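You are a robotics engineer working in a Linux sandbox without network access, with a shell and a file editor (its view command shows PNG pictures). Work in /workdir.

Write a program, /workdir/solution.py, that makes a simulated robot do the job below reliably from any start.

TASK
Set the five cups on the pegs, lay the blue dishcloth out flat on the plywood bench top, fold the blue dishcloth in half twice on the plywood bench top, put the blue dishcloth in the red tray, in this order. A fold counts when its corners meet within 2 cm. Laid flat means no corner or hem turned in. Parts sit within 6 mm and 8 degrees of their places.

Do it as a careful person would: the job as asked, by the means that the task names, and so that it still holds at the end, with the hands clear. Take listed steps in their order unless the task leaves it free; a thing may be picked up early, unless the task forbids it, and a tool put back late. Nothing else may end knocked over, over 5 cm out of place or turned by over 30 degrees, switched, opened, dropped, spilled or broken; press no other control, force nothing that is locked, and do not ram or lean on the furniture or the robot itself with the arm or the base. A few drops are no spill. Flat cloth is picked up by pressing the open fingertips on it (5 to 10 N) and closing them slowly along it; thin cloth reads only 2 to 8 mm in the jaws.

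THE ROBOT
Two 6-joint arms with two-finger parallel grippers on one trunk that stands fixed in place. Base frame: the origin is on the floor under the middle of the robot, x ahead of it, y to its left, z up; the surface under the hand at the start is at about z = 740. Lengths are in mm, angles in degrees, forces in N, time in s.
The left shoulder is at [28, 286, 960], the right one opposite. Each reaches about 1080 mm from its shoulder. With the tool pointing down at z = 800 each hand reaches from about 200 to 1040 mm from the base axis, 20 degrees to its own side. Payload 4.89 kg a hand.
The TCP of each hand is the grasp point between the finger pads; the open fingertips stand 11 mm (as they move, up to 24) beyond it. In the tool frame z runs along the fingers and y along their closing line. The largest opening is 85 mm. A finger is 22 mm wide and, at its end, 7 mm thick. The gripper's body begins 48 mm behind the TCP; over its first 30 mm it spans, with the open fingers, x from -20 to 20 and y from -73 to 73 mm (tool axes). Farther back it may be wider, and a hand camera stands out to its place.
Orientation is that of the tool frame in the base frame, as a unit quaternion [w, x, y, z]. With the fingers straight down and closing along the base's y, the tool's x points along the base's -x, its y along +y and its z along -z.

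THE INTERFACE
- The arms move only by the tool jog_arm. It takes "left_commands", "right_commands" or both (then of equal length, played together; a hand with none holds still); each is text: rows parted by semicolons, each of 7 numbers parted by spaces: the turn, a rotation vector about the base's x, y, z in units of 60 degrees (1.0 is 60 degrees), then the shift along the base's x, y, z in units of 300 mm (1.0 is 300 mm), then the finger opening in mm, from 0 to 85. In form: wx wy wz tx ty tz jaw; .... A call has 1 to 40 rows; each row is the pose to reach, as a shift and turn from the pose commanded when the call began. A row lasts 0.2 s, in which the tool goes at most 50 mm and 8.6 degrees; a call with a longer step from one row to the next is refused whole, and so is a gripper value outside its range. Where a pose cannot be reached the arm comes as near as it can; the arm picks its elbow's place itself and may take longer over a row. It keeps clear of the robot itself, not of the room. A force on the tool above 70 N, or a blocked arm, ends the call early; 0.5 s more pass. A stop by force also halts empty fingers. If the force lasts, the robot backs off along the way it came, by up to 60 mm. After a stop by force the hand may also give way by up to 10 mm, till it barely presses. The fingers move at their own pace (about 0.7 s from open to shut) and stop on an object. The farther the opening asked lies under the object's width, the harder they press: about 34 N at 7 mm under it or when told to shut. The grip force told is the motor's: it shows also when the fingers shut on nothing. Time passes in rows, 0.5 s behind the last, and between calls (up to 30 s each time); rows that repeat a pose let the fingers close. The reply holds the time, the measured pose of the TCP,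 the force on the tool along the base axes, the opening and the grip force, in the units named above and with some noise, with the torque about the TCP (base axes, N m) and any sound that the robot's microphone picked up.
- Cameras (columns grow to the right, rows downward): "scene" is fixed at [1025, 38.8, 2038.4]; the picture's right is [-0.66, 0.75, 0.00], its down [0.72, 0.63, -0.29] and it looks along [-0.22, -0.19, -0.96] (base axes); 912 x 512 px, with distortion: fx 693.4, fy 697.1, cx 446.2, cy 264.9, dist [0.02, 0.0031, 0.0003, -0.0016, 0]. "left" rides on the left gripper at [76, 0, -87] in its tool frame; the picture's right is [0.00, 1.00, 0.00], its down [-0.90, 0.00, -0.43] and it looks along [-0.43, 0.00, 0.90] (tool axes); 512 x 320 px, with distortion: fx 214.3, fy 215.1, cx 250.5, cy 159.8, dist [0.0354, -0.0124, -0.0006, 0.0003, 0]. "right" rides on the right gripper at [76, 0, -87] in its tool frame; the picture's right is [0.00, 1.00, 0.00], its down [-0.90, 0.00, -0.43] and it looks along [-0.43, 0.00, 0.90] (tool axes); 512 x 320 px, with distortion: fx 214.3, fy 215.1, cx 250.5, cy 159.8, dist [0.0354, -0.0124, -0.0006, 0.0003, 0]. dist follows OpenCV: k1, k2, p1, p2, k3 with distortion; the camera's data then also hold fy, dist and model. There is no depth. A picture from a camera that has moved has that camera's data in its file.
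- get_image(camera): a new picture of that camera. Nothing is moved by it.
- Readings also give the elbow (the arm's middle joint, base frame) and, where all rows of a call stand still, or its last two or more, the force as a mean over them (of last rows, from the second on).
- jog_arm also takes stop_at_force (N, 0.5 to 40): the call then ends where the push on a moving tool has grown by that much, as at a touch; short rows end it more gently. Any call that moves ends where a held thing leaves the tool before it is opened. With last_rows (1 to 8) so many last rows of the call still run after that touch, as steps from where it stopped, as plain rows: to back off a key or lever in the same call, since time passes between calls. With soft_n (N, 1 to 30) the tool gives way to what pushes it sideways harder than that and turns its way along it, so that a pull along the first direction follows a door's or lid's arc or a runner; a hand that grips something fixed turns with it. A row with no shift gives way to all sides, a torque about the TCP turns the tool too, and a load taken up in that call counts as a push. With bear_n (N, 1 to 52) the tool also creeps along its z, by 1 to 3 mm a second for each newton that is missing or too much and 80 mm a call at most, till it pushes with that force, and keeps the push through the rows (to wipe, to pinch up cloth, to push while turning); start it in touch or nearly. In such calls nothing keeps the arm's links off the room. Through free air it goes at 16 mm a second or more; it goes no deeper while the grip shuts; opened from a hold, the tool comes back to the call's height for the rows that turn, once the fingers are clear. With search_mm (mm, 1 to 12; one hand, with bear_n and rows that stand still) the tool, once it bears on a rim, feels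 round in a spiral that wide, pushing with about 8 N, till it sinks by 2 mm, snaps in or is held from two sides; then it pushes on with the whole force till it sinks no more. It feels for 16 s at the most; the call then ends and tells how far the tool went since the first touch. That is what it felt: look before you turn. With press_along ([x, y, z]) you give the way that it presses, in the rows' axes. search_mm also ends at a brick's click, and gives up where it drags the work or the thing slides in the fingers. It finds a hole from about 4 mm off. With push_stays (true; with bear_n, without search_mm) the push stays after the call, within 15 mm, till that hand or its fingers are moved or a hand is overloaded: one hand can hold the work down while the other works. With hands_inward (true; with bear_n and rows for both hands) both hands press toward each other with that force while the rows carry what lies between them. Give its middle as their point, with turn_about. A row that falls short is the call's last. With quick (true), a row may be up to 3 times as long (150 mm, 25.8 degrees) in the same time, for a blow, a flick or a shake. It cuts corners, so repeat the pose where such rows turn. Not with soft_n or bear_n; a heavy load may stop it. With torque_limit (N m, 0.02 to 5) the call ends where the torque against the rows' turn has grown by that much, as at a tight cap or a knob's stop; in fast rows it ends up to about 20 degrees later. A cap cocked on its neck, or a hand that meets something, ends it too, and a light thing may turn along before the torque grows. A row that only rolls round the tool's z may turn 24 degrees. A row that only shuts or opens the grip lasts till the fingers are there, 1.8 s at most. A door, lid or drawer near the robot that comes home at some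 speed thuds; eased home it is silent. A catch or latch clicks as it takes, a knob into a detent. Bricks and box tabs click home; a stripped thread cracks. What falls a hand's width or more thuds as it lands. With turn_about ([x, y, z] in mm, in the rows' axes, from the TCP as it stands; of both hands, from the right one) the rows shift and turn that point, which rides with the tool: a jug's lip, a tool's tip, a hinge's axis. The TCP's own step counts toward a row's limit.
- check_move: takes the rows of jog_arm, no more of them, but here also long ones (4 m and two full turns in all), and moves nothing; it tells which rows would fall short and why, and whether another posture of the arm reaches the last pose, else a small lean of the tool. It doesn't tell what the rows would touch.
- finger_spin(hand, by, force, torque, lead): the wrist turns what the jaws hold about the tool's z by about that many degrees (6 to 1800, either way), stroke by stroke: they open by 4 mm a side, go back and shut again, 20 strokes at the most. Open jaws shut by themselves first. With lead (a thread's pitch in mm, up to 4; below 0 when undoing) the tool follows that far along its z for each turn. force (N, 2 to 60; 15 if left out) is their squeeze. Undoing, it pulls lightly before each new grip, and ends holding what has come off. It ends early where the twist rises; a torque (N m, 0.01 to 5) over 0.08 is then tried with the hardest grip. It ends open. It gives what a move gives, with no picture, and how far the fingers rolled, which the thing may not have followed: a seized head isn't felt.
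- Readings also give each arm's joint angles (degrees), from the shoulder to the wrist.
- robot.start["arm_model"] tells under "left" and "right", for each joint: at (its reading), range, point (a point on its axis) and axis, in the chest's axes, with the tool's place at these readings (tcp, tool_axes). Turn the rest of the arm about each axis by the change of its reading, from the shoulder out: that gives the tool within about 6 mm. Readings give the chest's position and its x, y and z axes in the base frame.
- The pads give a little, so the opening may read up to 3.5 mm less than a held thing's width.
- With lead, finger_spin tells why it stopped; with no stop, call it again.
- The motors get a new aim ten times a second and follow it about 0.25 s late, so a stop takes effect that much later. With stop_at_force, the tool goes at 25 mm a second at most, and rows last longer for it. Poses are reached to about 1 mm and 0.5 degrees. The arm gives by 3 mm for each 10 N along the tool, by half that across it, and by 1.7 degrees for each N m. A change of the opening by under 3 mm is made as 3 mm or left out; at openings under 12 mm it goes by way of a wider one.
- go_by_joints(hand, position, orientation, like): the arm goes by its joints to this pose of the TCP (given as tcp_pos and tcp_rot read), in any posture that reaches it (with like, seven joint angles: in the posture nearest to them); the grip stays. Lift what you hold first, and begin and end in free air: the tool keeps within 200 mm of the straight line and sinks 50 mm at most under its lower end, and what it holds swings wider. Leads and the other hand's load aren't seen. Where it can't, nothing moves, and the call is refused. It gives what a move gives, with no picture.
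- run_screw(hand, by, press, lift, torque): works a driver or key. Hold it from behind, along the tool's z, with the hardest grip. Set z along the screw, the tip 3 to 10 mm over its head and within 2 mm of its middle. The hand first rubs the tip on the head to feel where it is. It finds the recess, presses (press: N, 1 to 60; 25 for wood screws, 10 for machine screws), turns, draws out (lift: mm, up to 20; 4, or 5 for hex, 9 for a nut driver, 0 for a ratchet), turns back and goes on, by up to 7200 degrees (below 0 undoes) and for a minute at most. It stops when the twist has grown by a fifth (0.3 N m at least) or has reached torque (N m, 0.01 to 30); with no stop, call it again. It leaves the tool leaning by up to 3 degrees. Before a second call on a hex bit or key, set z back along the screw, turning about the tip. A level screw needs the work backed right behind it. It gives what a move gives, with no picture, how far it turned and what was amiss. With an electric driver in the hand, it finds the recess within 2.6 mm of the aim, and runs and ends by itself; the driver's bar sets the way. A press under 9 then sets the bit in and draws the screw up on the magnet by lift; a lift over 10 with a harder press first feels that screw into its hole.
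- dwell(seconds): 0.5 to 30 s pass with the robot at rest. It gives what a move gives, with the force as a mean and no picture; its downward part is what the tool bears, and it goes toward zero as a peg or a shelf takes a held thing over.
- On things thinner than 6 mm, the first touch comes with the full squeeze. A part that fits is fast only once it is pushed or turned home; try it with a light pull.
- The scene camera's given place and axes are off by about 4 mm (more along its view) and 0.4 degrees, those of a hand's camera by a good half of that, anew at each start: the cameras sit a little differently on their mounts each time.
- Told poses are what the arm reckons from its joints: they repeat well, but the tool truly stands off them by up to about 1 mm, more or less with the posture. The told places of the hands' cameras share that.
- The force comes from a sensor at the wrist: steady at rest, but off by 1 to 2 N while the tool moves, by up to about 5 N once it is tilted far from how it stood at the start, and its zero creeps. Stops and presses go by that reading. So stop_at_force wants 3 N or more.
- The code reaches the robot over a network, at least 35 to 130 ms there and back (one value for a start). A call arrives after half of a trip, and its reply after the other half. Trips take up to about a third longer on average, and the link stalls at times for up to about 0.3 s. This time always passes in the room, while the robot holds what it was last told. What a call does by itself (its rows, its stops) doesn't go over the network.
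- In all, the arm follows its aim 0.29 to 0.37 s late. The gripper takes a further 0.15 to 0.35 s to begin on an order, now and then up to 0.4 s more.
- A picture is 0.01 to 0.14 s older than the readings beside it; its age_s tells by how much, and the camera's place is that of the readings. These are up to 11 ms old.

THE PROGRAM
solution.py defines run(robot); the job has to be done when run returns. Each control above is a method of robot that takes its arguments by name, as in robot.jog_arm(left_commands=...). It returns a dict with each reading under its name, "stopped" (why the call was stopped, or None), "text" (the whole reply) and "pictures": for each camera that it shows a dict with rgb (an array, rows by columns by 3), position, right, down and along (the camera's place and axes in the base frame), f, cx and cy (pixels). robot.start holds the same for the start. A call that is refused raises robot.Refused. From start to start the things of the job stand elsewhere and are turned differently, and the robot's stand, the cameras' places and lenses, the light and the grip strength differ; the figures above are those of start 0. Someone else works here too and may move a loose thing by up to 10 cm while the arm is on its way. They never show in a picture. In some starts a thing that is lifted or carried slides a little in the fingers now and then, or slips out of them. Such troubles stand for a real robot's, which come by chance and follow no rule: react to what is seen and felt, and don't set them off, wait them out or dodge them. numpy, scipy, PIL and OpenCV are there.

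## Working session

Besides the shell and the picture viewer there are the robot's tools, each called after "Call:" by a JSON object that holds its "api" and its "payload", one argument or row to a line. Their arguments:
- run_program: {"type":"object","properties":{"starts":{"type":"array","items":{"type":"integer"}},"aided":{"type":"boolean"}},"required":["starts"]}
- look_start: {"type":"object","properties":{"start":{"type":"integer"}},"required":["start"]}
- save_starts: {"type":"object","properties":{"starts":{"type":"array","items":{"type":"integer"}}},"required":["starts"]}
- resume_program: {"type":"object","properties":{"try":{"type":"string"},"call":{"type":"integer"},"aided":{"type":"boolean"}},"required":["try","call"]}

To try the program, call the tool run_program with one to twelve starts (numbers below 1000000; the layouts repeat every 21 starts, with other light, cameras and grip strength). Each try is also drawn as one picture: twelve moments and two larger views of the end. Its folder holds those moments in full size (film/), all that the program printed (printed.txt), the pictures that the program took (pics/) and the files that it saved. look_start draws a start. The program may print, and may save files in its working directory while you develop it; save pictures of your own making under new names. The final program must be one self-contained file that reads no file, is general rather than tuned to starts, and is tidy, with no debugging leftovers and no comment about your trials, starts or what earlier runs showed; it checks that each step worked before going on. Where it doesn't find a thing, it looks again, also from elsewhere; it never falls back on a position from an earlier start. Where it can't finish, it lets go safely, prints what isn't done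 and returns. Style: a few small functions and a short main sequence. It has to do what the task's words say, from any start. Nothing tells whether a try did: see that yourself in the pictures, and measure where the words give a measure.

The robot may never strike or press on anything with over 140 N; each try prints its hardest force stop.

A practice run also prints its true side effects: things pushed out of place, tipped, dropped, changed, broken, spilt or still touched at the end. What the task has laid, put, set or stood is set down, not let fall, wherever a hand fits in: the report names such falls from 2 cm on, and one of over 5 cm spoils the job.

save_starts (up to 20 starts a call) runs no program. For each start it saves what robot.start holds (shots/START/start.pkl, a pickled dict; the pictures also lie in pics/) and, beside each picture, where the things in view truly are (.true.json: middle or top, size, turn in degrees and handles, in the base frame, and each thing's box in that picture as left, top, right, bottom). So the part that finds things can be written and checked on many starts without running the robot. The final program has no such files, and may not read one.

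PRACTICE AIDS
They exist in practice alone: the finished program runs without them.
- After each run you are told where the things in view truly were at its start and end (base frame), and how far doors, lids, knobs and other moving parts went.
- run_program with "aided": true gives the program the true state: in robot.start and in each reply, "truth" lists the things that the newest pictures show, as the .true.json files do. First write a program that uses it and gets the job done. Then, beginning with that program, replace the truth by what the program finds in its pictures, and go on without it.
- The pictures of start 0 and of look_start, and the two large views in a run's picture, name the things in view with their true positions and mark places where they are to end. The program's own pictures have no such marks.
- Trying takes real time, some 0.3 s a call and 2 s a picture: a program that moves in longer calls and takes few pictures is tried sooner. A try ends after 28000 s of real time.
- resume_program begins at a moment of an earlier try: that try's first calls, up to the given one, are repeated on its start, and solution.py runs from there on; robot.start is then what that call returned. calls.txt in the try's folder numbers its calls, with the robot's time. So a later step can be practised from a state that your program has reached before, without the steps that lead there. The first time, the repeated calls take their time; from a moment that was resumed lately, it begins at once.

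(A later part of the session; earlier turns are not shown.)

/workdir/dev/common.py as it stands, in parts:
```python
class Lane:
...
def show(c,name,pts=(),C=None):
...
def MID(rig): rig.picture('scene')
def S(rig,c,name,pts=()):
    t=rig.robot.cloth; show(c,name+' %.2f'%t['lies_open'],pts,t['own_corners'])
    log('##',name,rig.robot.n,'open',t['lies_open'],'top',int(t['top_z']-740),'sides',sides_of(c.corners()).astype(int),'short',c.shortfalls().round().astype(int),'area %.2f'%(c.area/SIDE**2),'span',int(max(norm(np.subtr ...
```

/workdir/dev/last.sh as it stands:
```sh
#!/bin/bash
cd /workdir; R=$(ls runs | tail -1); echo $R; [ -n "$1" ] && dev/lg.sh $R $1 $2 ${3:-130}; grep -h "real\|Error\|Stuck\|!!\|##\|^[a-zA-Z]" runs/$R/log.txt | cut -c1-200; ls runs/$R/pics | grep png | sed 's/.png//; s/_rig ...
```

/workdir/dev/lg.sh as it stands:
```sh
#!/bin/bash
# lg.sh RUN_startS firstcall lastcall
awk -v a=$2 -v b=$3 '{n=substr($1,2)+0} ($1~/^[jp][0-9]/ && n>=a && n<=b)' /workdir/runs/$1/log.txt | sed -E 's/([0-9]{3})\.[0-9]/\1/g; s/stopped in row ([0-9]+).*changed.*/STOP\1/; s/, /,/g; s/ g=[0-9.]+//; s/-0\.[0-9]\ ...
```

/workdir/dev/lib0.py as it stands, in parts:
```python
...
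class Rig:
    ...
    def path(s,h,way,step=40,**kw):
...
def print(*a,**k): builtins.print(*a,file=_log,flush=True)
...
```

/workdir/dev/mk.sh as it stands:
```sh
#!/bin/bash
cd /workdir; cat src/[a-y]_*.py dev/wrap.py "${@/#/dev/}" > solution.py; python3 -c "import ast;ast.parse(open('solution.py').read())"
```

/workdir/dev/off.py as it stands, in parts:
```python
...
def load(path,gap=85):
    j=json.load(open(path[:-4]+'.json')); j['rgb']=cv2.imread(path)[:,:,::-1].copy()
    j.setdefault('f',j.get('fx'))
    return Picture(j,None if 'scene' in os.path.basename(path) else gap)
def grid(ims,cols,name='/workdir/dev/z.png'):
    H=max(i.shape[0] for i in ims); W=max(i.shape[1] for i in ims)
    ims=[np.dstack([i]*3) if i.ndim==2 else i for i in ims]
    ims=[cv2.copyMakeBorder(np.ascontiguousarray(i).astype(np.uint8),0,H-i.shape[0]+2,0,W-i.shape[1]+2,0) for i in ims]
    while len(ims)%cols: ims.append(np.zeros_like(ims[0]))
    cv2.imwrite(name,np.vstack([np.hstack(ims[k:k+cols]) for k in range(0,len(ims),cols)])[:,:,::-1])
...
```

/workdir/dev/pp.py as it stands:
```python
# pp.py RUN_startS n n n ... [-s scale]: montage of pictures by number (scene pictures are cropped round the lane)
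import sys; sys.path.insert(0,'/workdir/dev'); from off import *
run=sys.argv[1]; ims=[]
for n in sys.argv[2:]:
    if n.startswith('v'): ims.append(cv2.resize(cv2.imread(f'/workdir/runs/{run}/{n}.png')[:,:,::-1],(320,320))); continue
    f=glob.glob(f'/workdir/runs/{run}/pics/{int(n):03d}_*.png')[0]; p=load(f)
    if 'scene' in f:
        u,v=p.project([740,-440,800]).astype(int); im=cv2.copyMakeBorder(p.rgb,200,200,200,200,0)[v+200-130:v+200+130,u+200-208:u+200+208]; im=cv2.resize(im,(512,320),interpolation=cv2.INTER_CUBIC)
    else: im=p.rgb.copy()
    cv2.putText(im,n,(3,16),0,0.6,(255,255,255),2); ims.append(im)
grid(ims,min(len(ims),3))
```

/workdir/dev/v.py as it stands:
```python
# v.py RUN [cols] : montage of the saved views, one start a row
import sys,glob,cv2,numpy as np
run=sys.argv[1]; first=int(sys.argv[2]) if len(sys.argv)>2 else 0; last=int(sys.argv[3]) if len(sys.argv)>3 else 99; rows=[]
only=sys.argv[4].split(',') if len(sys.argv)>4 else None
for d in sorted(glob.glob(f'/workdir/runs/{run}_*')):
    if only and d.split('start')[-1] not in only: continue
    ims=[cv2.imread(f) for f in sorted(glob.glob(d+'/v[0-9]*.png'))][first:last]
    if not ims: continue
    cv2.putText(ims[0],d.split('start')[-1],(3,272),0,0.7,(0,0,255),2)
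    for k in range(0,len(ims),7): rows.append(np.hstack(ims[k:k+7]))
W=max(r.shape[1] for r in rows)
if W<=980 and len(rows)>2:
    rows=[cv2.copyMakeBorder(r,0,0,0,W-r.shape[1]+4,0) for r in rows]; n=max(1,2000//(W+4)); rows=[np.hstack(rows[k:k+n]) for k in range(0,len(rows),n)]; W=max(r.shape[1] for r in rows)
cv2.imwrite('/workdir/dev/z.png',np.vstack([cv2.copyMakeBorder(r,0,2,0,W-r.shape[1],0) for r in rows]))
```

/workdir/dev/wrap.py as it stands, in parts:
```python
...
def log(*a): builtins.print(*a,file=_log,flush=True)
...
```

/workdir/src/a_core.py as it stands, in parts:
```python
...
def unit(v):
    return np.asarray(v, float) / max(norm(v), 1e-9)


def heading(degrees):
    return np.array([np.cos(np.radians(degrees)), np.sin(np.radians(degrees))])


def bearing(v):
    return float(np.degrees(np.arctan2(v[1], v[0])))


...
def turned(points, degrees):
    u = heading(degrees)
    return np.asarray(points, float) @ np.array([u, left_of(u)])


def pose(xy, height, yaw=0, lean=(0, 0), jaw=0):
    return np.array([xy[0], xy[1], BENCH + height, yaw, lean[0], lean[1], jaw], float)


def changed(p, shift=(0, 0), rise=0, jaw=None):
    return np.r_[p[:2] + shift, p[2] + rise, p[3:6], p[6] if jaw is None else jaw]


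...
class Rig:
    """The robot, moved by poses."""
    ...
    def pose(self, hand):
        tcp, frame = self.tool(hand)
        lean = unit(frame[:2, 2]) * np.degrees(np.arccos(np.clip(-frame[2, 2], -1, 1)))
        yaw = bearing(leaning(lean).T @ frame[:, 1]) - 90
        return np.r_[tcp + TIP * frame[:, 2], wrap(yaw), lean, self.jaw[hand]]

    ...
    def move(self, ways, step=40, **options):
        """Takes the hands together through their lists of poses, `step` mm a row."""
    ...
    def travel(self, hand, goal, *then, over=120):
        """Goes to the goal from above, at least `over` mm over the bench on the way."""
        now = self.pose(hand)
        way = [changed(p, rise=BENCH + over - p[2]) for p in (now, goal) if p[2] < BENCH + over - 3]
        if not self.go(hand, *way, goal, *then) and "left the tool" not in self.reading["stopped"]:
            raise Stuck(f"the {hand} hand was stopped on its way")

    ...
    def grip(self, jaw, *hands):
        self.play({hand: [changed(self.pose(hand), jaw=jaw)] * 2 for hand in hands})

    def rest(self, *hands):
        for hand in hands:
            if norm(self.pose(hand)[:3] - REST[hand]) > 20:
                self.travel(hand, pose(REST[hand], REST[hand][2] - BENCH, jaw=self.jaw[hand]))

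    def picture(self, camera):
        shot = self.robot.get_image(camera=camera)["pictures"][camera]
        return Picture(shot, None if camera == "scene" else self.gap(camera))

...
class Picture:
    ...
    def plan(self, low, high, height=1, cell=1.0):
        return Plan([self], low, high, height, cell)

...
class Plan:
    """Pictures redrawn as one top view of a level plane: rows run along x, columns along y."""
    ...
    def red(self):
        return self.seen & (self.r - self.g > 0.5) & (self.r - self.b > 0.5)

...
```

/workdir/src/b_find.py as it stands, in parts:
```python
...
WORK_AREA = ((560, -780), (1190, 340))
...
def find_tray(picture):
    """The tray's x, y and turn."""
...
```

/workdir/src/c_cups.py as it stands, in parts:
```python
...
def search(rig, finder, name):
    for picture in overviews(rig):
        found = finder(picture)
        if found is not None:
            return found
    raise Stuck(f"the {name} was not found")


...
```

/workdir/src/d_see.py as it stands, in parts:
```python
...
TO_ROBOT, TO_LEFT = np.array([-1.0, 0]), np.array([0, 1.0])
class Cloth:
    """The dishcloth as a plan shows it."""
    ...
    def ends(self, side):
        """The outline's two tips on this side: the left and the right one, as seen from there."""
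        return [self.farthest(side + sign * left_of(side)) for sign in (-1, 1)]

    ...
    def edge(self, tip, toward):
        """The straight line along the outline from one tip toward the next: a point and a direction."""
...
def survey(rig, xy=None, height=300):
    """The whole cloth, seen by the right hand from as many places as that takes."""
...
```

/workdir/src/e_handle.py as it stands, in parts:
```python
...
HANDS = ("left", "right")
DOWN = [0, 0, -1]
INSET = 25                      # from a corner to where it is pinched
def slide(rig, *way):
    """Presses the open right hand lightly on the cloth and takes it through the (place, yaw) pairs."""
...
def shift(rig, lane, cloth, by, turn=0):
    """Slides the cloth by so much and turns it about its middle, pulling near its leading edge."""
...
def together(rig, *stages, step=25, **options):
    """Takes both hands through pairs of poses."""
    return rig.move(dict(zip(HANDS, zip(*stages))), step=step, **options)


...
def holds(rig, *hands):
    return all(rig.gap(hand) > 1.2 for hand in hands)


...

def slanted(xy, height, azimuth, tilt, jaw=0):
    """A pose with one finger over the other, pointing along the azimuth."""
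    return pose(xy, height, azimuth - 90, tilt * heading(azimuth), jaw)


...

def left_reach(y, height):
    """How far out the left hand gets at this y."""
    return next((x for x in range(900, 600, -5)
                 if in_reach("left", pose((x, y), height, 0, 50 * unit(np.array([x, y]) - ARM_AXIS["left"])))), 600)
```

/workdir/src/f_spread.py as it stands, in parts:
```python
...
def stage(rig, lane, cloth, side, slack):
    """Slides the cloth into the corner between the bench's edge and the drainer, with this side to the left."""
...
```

View /workdir/dev/z.png

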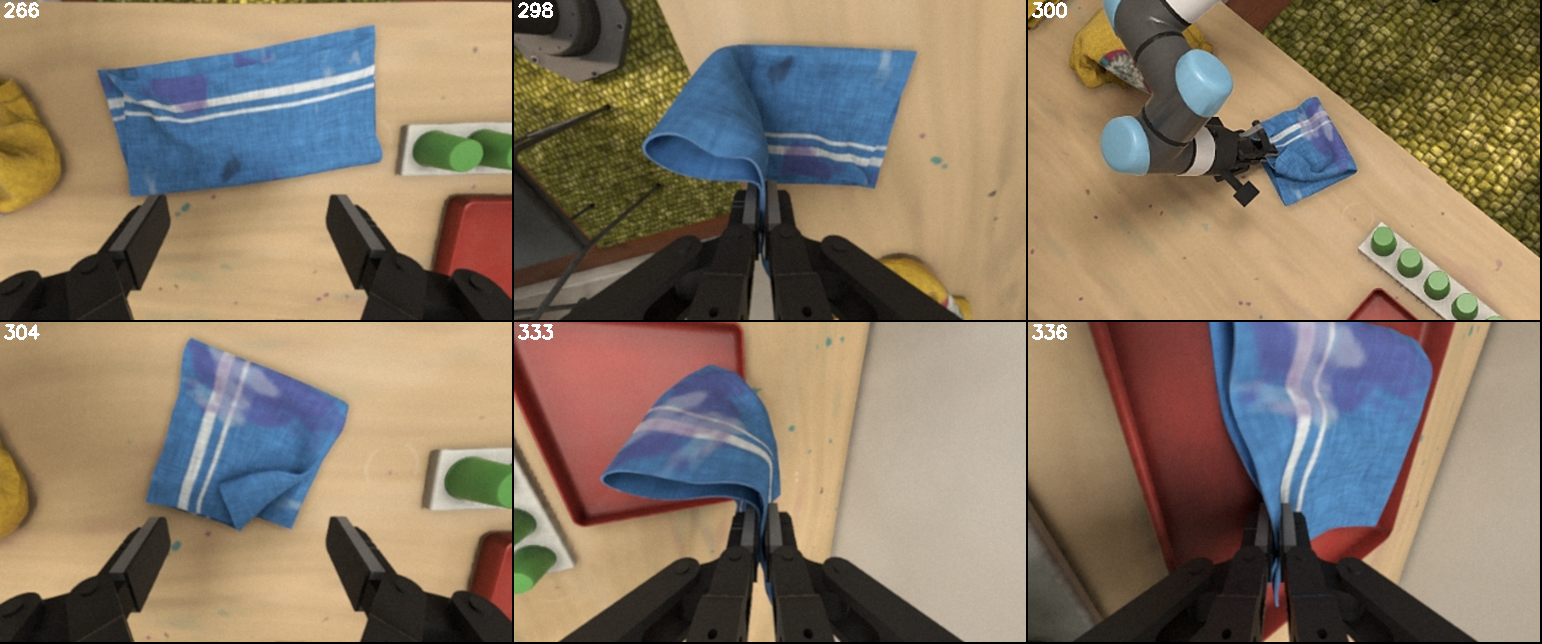

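```bash
cd /workdir && cp src/g_fold.py dev/old_g_fold.py && cp src/e_handle.py dev/old_e_handle.py && python3 - <<'E'
s=open('src/e_handle.py').read()
a=s.index('def slanted'); b=s.index('def left_reach')
s=s[:a]+'''def slanted(hand, xy, height, azimuth, tilt, jaw=0):
    """A pose with one finger over the other, pointing along the azimuth."""
    return pose(xy, height, azimuth + 90 * SIDEWAYS[hand], tilt * heading(azimuth), jaw)


def nip(rig, grips):
    """Takes cloth that overhangs the bench's edge by its faces. For each hand: a place and an azimuth."""
    def stages(*steps):
        return {hand: [slanted(hand, xy - back * heading(azimuth), height, azimuth, tilt, jaw)
                       for back, height, tilt, jaw in steps] for hand, (xy, azimuth) in grips.items()}

    for hand, (above,) in stages((45, 100, 40, 50)).items():
        rig.travel(hand, above, over=100)
    rig.move(stages((45, 30, 55, 50), (40, -2, TILT, 50)), step=25)
    rig.move(stages((-8, -2, TILT, 50)), step=12); PICS(rig)
    rig.move(stages((-8, 0, TILT, 40), (-6, 3, TILT, 28), (-3, 4, TILT, 16), (0, 4, TILT, 0), (0, 4, TILT, 0)))
    rig.grip(0, *grips); PICS(rig)
    return holds(rig, *grips)


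def let_slip(rig, hands, rise=4):
    """Opens face grips a little and draws the fingers back off the cloth's edge."""
    held = {hand: rig.pose(hand) for hand in hands}
    rig.grip(20, *hands)
    rig.move({hand: [changed(p, -30 * unit(p[4:6]), rise, 20), changed(p, -40 * unit(p[4:6]), 70, 20)]
              for hand, p in held.items()}, step=10)


'''+s[b:]
s=s.replace('DOWN = [0, 0, -1]','SIDEWAYS = {"left": 1, "right": -1}\nDOWN = [0, 0, -1]')
open('src/e_handle.py','w').write(s)
E
cat > src/g_fold.py <<'E'


# ---------------------------------------------------------------- folding

OVERHANG, BITE = 28, 17         # how far an end is slid over the edge, and how far from its edges a corner is held


def overhang(rig, lane, cloth):
    """Slides the near end over the bench's edge; gives the places that its corners would have if they did not droop."""
    before = cloth.corners()
    by = np.array([lane.edge - OVERHANG - before[:2, 0].mean(), 0])
    shift(rig, lane, cloth, by)
    cloth = survey(rig, cloth.middle + by + (40, 0)); S(rig, cloth, 'overhang')
    after = cloth.corners()
    turn = bearing(after[3] - after[2]) - bearing(before[3] - before[2])
    return after[2:].mean(0) + turned(before[:2] - before[2:].mean(0), turn)


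def fold(rig, lane, cloth):
    """Hangs the cloth by its near corners, lays its lower half outward and the upper half back over it."""
    corners = overhang(rig, lane, cloth)
    grips = [np.array([lane.edge - 11, corner[1] - SIDEWAYS[hand] * BITE]) for hand, corner in zip(HANDS, corners)]
    log('corners', corners, 'grips', grips)
    nip(rig, {hand: (grip, -45 * SIDEWAYS[hand]) for hand, grip in zip(HANDS, grips)})
    hem, slant = corners.mean(0), bearing(corners[0] - corners[1]) - 90
    offsets = turned(grips - hem, -slant)

    def carrying(middle, turn, height, tilt):
        return [slanted(hand, middle + turned(offset, turn), height, turn - 45 * SIDEWAYS[hand], tilt)
                for hand, offset in zip(HANDS, offsets)]

    def over_lane(*way):
        return [carrying(np.array([lane.edge + out, hem[1]]), 0, height, tilt) for out, height, tilt in way]

    together(rig, *over_lane((-10, 40, 55), (60, 110, 40), (100, 230, 35), (50, 310, 35), (0, 310, 35)))
    rig.robot.dwell(seconds=2); MID(rig)
    together(rig, *over_lane((0, 290, 35), (45, 245, 35), (120, 185, 35), (200, 125, 35), (125, 108, 35)), step=15)
    under = Cloth(Plan([rig.picture(hand) for hand in HANDS], hem - (0, 230), hem + (160, 230), 2))
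    left, right = under.ends(TO_ROBOT)
    log('bottom', left, right); show(under, 'under', (left, right))
    hem, turn = (left + right) / 2, bearing(left - right) - 90
    together(rig, *[carrying(hem + out * heading(turn), turn, height, tilt)
                    for out, height, tilt in ((48, 65, 45), (10, 24, 55), (0, 15, 55))], step=10); PICS(rig)
    let_slip(rig, HANDS)
    rig.rest("left")


def swing_strip(rig, strip):
    """Turns the strip, which lies across, about its left end till it points away from the robot."""
    pivot = strip.middle + 75 * heading(strip.turn + 90)
    slide(rig, *[(pivot + 185 * heading(angle), angle) for angle in np.linspace(strip.turn - 90, 0, 10)])
E
cat >> dev/common.py <<'E'
def PICS(rig): rig.picture('left'); rig.picture('right')
TILT=68
E
cat > dev/x3.py <<'E'
@dev
def run(robot):
    rig=Rig(robot); robot.verbose=True; rig.rest('right'); lane=Lane(search(rig,find_rack,'drainer'))
    cloth=survey(rig,np.array([750.,-450])); S(rig,cloth,'flat')
    fold(rig,lane,cloth); strip=survey(rig,np.array([720.,-450]),260); S(rig,strip,'fold1')
    swing_strip(rig,strip); strip=survey(rig,strip.middle+(70,70)); S(rig,strip,'swung')
    strip=stage(rig,lane,strip,square_side,1.5); S(rig,strip,'staged')
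    fold(rig,lane,strip); packet=survey(rig,np.array([720.,-400]),220); S(rig,packet,'fold2')
E
dev/mk.sh common.py x3.py
```

```text
(no output)
```

Call:
{"api": "resume_program", "payload": {
  "try": "034_start0",
  "call": 199,
  "aided": true
}}

```text
start 0: the program ran to its end; ended at 657 s after 114 calls; force stops 0; side effects: none; picture: runs/038_start0/film.png
truly, at the start (base frame, mm): cup drainer middle [729.0, -135.0, 761.0], turned -89.0 degrees; green dosing cup middle [644.0, 54.0, 760.0], turned 39.0 degrees; green dosing cup middle [629.0, -21.0, 760.0], turned 103.0 degrees; green dosing cup middle [772.0, -428.0, 760.0], turned -113.0 degrees; green dosing cup middle [648.0, -202.0, 760.0], turned -86.0 degrees; green dosing cup middle [651.0, -364.0, 760.0], turned 156.0 degrees; blue dishcloth middle [942.0, -350.0, 757.0], its own corners [[910.0, -305.0, 741.0], [880.0, -431.0, 754.0], [956.0, -463.0, 741.0], [1032.0, -296.0, 741.0]], 32% lying open; plywood bench top top [888.0, -336.0, 740.0], turned -90.0 degrees; cloth tray top [896.0, -95.0, 744.0], turned -90.0 degrees; white squeeze bottle middle [748.0, 90.0, 778.0], turned -82.0 degrees; purple tip cap middle [663.0, 187.0, 748.0], turned -180.0 degrees; pink nozzle middle [728.0, 177.0, 757.0], turned -180.0 degrees; black tip cap middle [663.0, 242.0, 748.0], turned -180.0 degrees; white nozzle middle [728.0, 239.0, 757.0], turned 180.0 degrees; purple squeeze bottle middle [838.0, 90.0, 778.0], turned -101.0 degrees; white tip cap middle [663.0, 297.0, 748.0], turned -180.0 degrees
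truly, at the end (base frame, mm): cup drainer middle [728.0, -135.0, 761.0], turned -89.0 degrees; green dosing cup middle [724.0, -24.0, 772.0], turned 101.0 degrees; green dosing cup middle [725.0, -79.0, 772.0], turned -165.0 degrees; green dosing cup middle [728.0, -244.0, 772.0], turned -13.0 degrees; green dosing cup middle [726.0, -134.0, 772.0], turned 5.0 degrees; green dosing cup middle [727.0, -190.0, 772.0], turned -107.0 degrees; blue dishcloth middle [696.0, -344.0, 745.0], its own corners [[622.0, -406.0, 741.0], [608.0, -397.0, 741.0], [608.0, -396.0, 749.0], [614.0, -386.0, 751.0]], 27% lying open; plywood bench top top [888.0, -336.0, 740.0], turned -90.0 degrees; cloth tray top [896.0, -95.0, 744.0], turned -90.0 degrees; red tray middle [896.0, -95.0, 752.0], turned -90.0 degrees; black tip cap middle [663.0, 242.0, 748.0], turned -180.0 degrees; purple tip cap middle [663.0, 187.0, 748.0], turned -180.0 degrees; white tip cap middle [663.0, 297.0, 748.0], turned -180.0 degrees; pink tip cap middle [663.0, 352.0, 748.0], turned -180.0 degrees; white nozzle middle [728.0, 239.0, 757.0], turned 180.0 degrees; pink nozzle middle [728.0, 177.0, 757.0], turned -180.0 degrees
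```

```bash
cd /workdir && dev/last.sh; python3 dev/v.py 038
```

```text
038_start0
## flat 6 open 0.97 top 12 sides [296 287 285 291] short [1 0 3 2] area 1.01 span 410 [[620,-591,4],[908,-587,1],[911,-301,8],[616,-299,1]]
## overhang 16 open 0.93 top 12 sides [298 291 285 282] short [4 4 0 2] area 0.97 span 411 [[559,-590,0],[849,-586,1],[851,-300,8],[564,-299,-14]]
corners [[ 555.  -304.7]
bottom [ 616.3 -299.8] [ 615.3 -588.8]
## fold1 41 open 0.51 top 17 sides [303 147 303 148] short [5 1 4 1] area 0.53 span 293 [[610,-583,9],[619,-589,6],[609,-296,2],[618,-298,9]]
## swung 47 open 0.42 top 33 sides [152 313 154 208] short [ 1 15  4  1] area 0.45 span 291 [[900,-444,8],[907,-434,5],[621,-379,1],[629,-373,8]]
## staged 79 open 0.5 top 16 sides [149 303 153 297] short [1 6 3 0] area 0.53 span 290 [[950,-444,9],[956,-434,5],[667,-463,1],[670,-455,8]]
## overhang 87 open 0.51 top 16 sides [148 304 150 298] short [5 3 4 2] area 0.53 span 295 [[857,-440,9],[862,-430,5],[568,-463,1],[571,-454,7]]
corners [[ 553.3 -323.5]
bottom [ 652.8 -282.3] [ 616.8 -409.3]
## fold2 112 open 0.27 top 24 sides [137 158 169 156] short [ 1  4  5 22] area 0.29 span 23 [[622,-406,1],[608,-397,1],[608,-396,9],[614,-386,11]]
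real 274 robot 656.7
241r 243s 245r 247r 253r 255r 257r 263l 264r 267l 268r 271s 273l 274r 276l 277r 282r 284r 291r 297r 300r 306r 308r 314r 316r 319r 325r 331r 333r 339l 340r 343l 344r 347s 349l 350r 352l 353r 358r 360r 
```

View /workdir/dev/z.png

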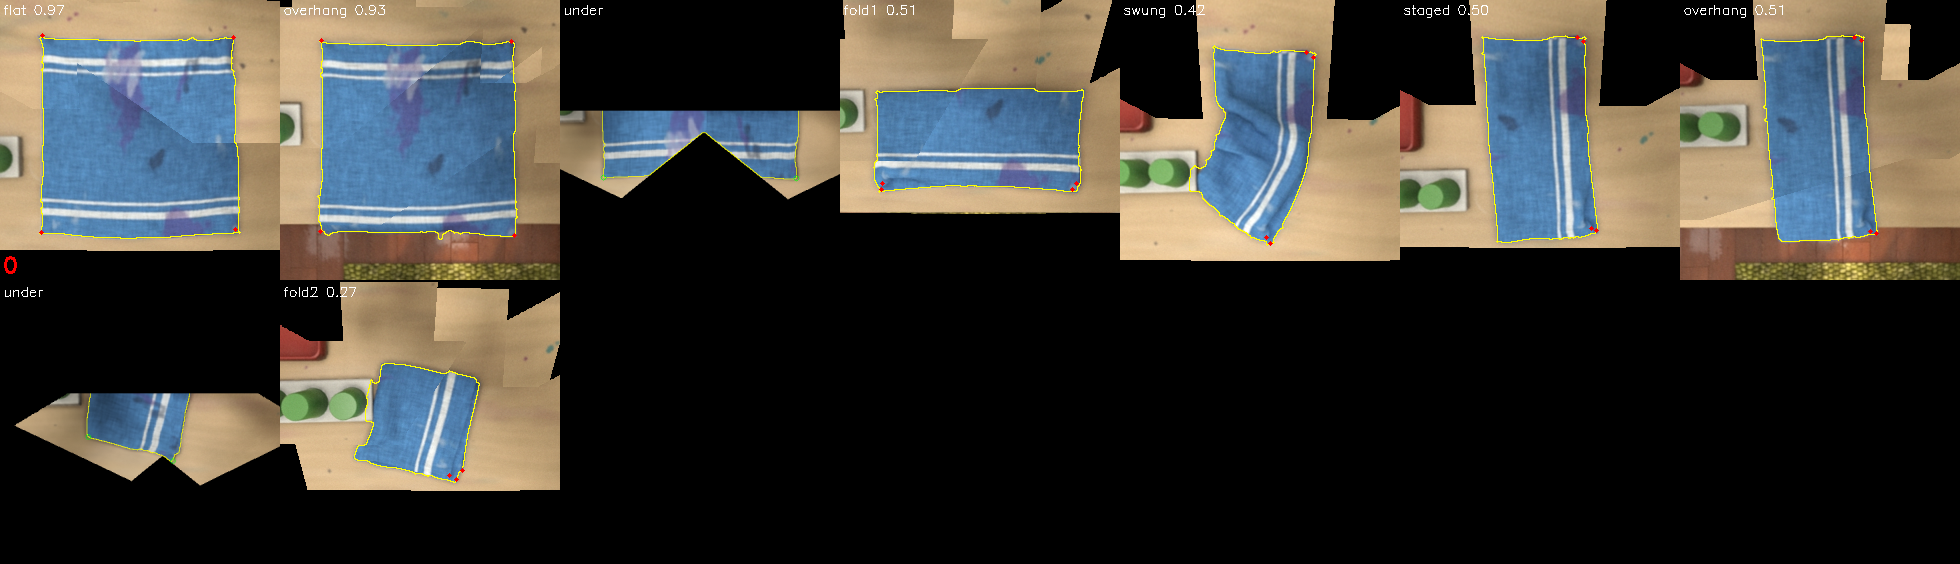

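```bash
cd /workdir && dev/lg.sh 038_start0 19 38 120 | grep -v "^p.* left"; dev/lg.sh 038_start0 92 110 120| grep -v "^p.* left"; python3 dev/pp.py 038_start0 263 264 267 276 277 282 339 340 347 349 350 358
```

```text
j19 t=484 l [528,-278,747] gap=50.0 F=[1.0,2.4,0] 
j19 t=484 r [528,-628,747] gap=50.0 F=[-3.0,0,-1.2] 
j20 t=485 l [562,-311,746] gap=50.0 F=[0,3.0,1.2] 
j20 t=485 r [561,-593,747] gap=50.0 F=[-3.5,0,-1.0] 
p22 right [[559,-590,740],[849,-586,741],[851,-300,748],[564,-299,726]] 0.93 752
j23 t=487 l [555,-306,753] gap=2.1 F=[0,1.8,0] 
j23 t=487 r [556,-599,752] gap=1.8 F=[-5.6,2.7,0] 
j24 t=489 l [555,-306,753] gap=2.1 F=[-1.1,2.2,0] 
j24 t=489 r [556,-599,752] gap=1.8 F=[-5.7,2.5,0] 
p26 right [[560,-592,750],[849,-586,741],[851,-300,748],[561,-308,752]] 0.94 752
j27 t=493 l [590,-312,1069] gap=2.1 
j27 t=493 r [585,-593,1069] gap=1.8 F=[-1.3,2.3,0] 
p28 scene [[587,-590,1062],[602,-587,779],[595,-296,781],[596,-313,1065]] 0.14 1065
j29 t=502 l [714,-312,868] gap=2.1 
j29 t=502 r [710,-593,867] gap=1.8 F=[-1.1,1.9,0] 
p31 right [[712,-590,860],[619,-589,749],[616,-300,743],[719,-313,863]] 0.55 863
j32 t=506 l [618,-300,768] gap=2.1 F=[0,1.0,0] 
j32 t=506 r [614,-590,769] gap=1.8 F=[-2.3,1.0,0] 
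p34 right [[617,-585,765],[619,-589,746],[612,-297,743],[624,-302,765]] 0.5 765
j35 t=508 l [618,-298,769] gap=19.6 F=[1.0,2.9,1.0] 
j35 t=508 r [614,-590,769] gap=19.6 F=[-2.2,0,0] 
j36 t=511 l [590,-272,837] gap=19.9 F=[0,2.0,0] 
j36 t=511 r [586,-618,839] gap=19.6 F=[-2.5,0,0] 
j37 t=515 l [500,230,984] gap=19.9 F=[0,0,1.4] 
j38 t=520 r [735,-449,899] gap=85.0 F=[1.5,0,0] 
p93 right [[857,-440,749],[862,-430,745],[568,-463,741],[571,-454,747]] 0.51 756
j94 t=621 l [555,-326,753] gap=3.1 F=[0,-1.7,0] 
j94 t=621 r [556,-469,753] gap=2.1 F=[-6.6,4.5,0] 
j95 t=622 l [555,-326,753] gap=3.1 F=[0,-1.7,0] 
j95 t=622 r [556,-469,753] gap=2.1 F=[-6.3,4.7,0] 
p97 right [[855,-441,749],[860,-431,745],[568,-464,748],[569,-456,746]] 0.5 756
j98 t=627 l [590,-332,1068] gap=3.5 F=[0,-6.2,0] 
j98 t=627 r [582,-465,1068] gap=1.8 F=[-1.5,7.5,0] 
p99 scene [[621,-419,773],[610,-416,770],[591,-464,1057],[591,-457,1051]] 0.09 1068
j100 t=636 l [715,-332,868] gap=3.5 F=[0,-5.2,0] 
j100 t=636 r [707,-466,868] gap=1.8 F=[-1.0,7.7,0] 
p102 right [[632,-420,744],[619,-410,741],[715,-465,856],[715,-459,850]] 0.29 868
j103 t=640 l [657,-278,769] gap=3.1 F=[0,-2.6,1.1] 
j103 t=640 r [611,-415,769] gap=1.8 F=[0,4.0,0] 
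p105 right [[630,-420,743],[616,-411,741],[622,-413,761],[625,-407,757]] 0.26 769
j106 t=644 l [657,-279,769] gap=19.9 F=[1.0,2.1,0] 
j106 t=644 r [611,-414,769] gap=19.6 F=[-2.7,-1.2,0] 
j107 t=646 l [638,-241,837] gap=19.9 F=[1.3,2.3,0] 
j107 t=646 r [574,-437,838] gap=19.6 F=[-3.1,0,0] 
j108 t=650 l [500,230,984] gap=19.9 F=[0,0,1.8] 
j109 t=655 r [736,-399,858] gap=85.0 
p110 right [[622,-406,741],[608,-397,741],[608,-396,749],[614,-386,751]] 0.27 764
```

View /workdir/dev/z.png

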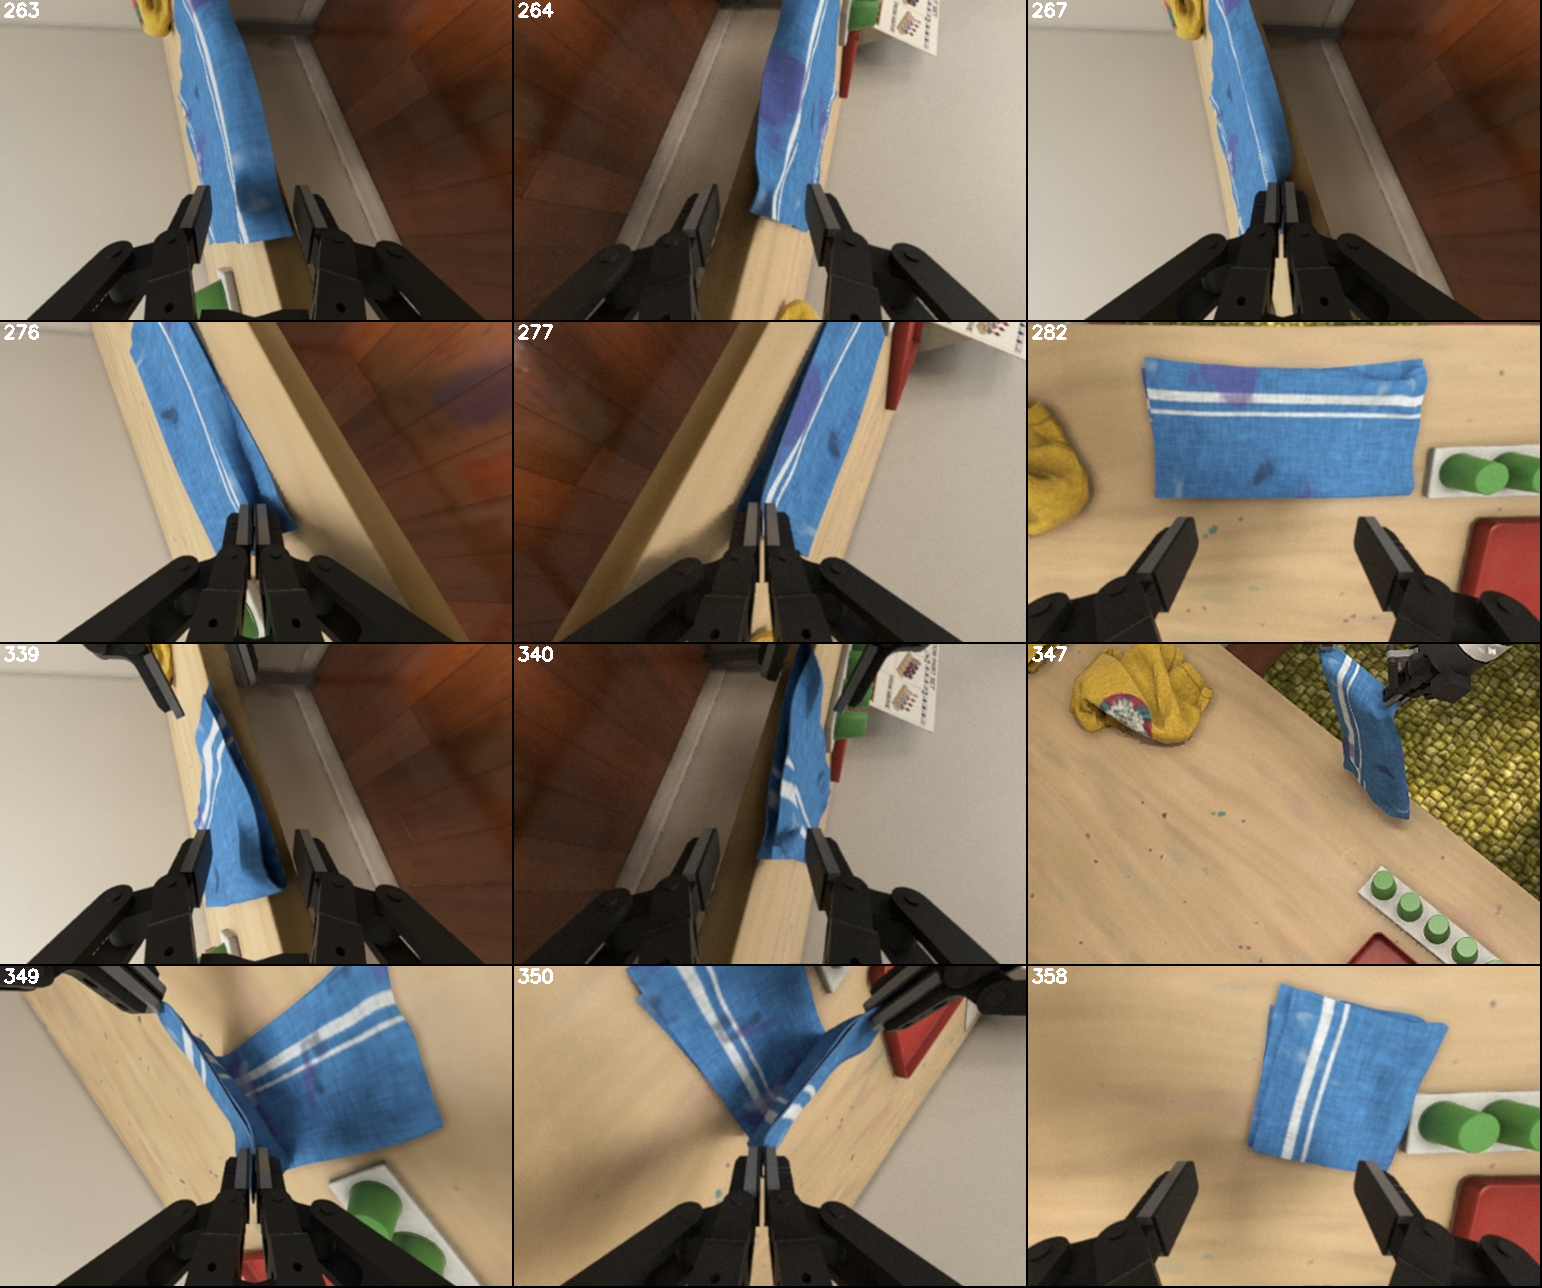

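```bash
cd /workdir && dev/lg.sh 038_start0 42 84 110 | grep -v "gap=85\|STOP" | awk '!/^p/ || $3!=l {print} /^p/{l=$3}'
```

```text
j42 t=526 r [684,-553,783] gap=70.3 
j44 t=534 r [870,-368,759] gap=70.7 F=[0,-1.7,4.5] 
j45 t=536 r [869,-368,837] gap=70.3 
p47 right [[900,-444,748],[907,-434,745],[621,-379,741],[629,-373,748]] 0.42 773
j48 t=542 r [763,-383,784] gap=70.3 F=[1.1,0,0] 
j50 t=546 r [734,-460,759] gap=70.7 F=[1.5,1.5,4.1] 
j51 t=548 r [733,-460,837] gap=70.3 
p53 right [[883,-435,749],[883,-424,745],[618,-545,741],[620,-536,747]] 0.45 771
j56 t=558 r [734,-427,784] gap=70.3 
j58 t=562 r [743,-409,758] gap=70.7 F=[0,-1.4,3.8] 
j59 t=563 r [743,-408,837] gap=70.3 
p61 right [[891,-430,749],[892,-419,745],[626,-533,741],[628,-524,747]] 0.46 771
j64 t=572 r [808,-388,783] gap=70.3 
j66 t=576 r [854,-381,759] gap=70.7 F=[0,0,4.3] 
j67 t=577 r [853,-381,837] gap=70.3 
p69 right [[929,-437,749],[932,-426,745],[655,-527,741],[657,-517,748]] 0.5 756
j74 t=587 r [798,-383,784] gap=70.3 
j76 t=591 r [838,-357,759] gap=70.7 F=[0,0,4.4] 
j77 t=593 r [837,-357,836] gap=70.3 F=[1.0,0,0] 
p79 right [[950,-444,749],[956,-434,745],[667,-463,741],[670,-455,748]] 0.5 756
j80 t=598 r [709,-378,783] gap=70.0 
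j82 t=603 r [610,-377,758] gap=70.7 F=[2.4,0,4.3] 
j83 t=604 r [608,-378,837] gap=70.3 
```

```bash
cd /workdir && grep -l "left the tool" runs/03*/log.txt | head -20; grep -h "left the tool" runs/03[1-4]*/log.txt | cut -c1-170 | head; python3 - <<'E'
import sys; sys.path.insert(0,'/workdir/dev'); from off import *
bad=[]
for s in range(40):
    p=load(glob.glob(f'/workdir/shots/{s}/pics/*scene.png')[0]); t=find_tray(p)
    print(s,None if t is None else t.round(0),end='; ')
    if t is None or s==3: pl=p.plan(*WORK_AREA,20,2); im=pl.rgb.copy(); im[pl.red()]=(255,0,255); bad+= [up(pl.rgb),up(im)]
grid(bad,4)
E
```

```text
runs/032_start6/log.txt
runs/034_start1/log.txt
  j93 t=185 l [585.9, -290.1, 773.3] gap=0.0 g=31.7 F=[0.3, -0.2, 0.2] stopped in row 2 (left hand): the held thing left the tool; the comman
  j9 t=14 r [636.6, 16.3, 863.8] gap=27.2 g=0.1 F=[0.4, 0.1, -0.7] stopped in row 4 (right hand): the held thing left the tool; the comma
0 [897. -97.   0.]; 1 [899. -93.   0.]; 2 [896. -99.   0.]; 3 [ 898. -143.    0.]; 4 [ 897. -107.    0.]; 5 [893. -93.   0.]; 6 [ 900. -102.    0.]; 7 [ 889. -198.    0.]; 8 [900. -88.   0.]; 9 [895. -97.   0.]; 10 [895. -51.   0.]; 11 [895. -89.   0.]; 12 [905. -97.   0.]; 13 [ 896. -101.    0.]; 14 [893. -47.   0.]; 15 [889. -89.   0.]; 16 [ 894. -100.    0.]; 17 [ 894. -205.    0.]; 18 [909. -92.   0.]; 19 [ 890. -108.    0.]; 20 [ 898. -101.    0.]; 21 [897. -95.   0.]; 22 [897. -96.   0.]; 23 [898. -99.   0.]; 24 [ 906. -146.    0.]; 25 [894. -96.   0.]; 26 [891. -96.   0.]; 27 [901. -93.   0.]; 28 [ 902. -199.    0.]; 29 [895. -98.   0.]; 30 [ 892. -103.    0.]; 31 [887. -38.   0.]; 32 [901. -93.   0.]; 33 [894. -94.   0.]; 34 [900. -99.   0.]; 35 [897. -37.   0.]; 36 [901. -95.   0.]; 37 None; 38 [ 906. -200.    0.]; 39 [900.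 -99.   0.]; 
```

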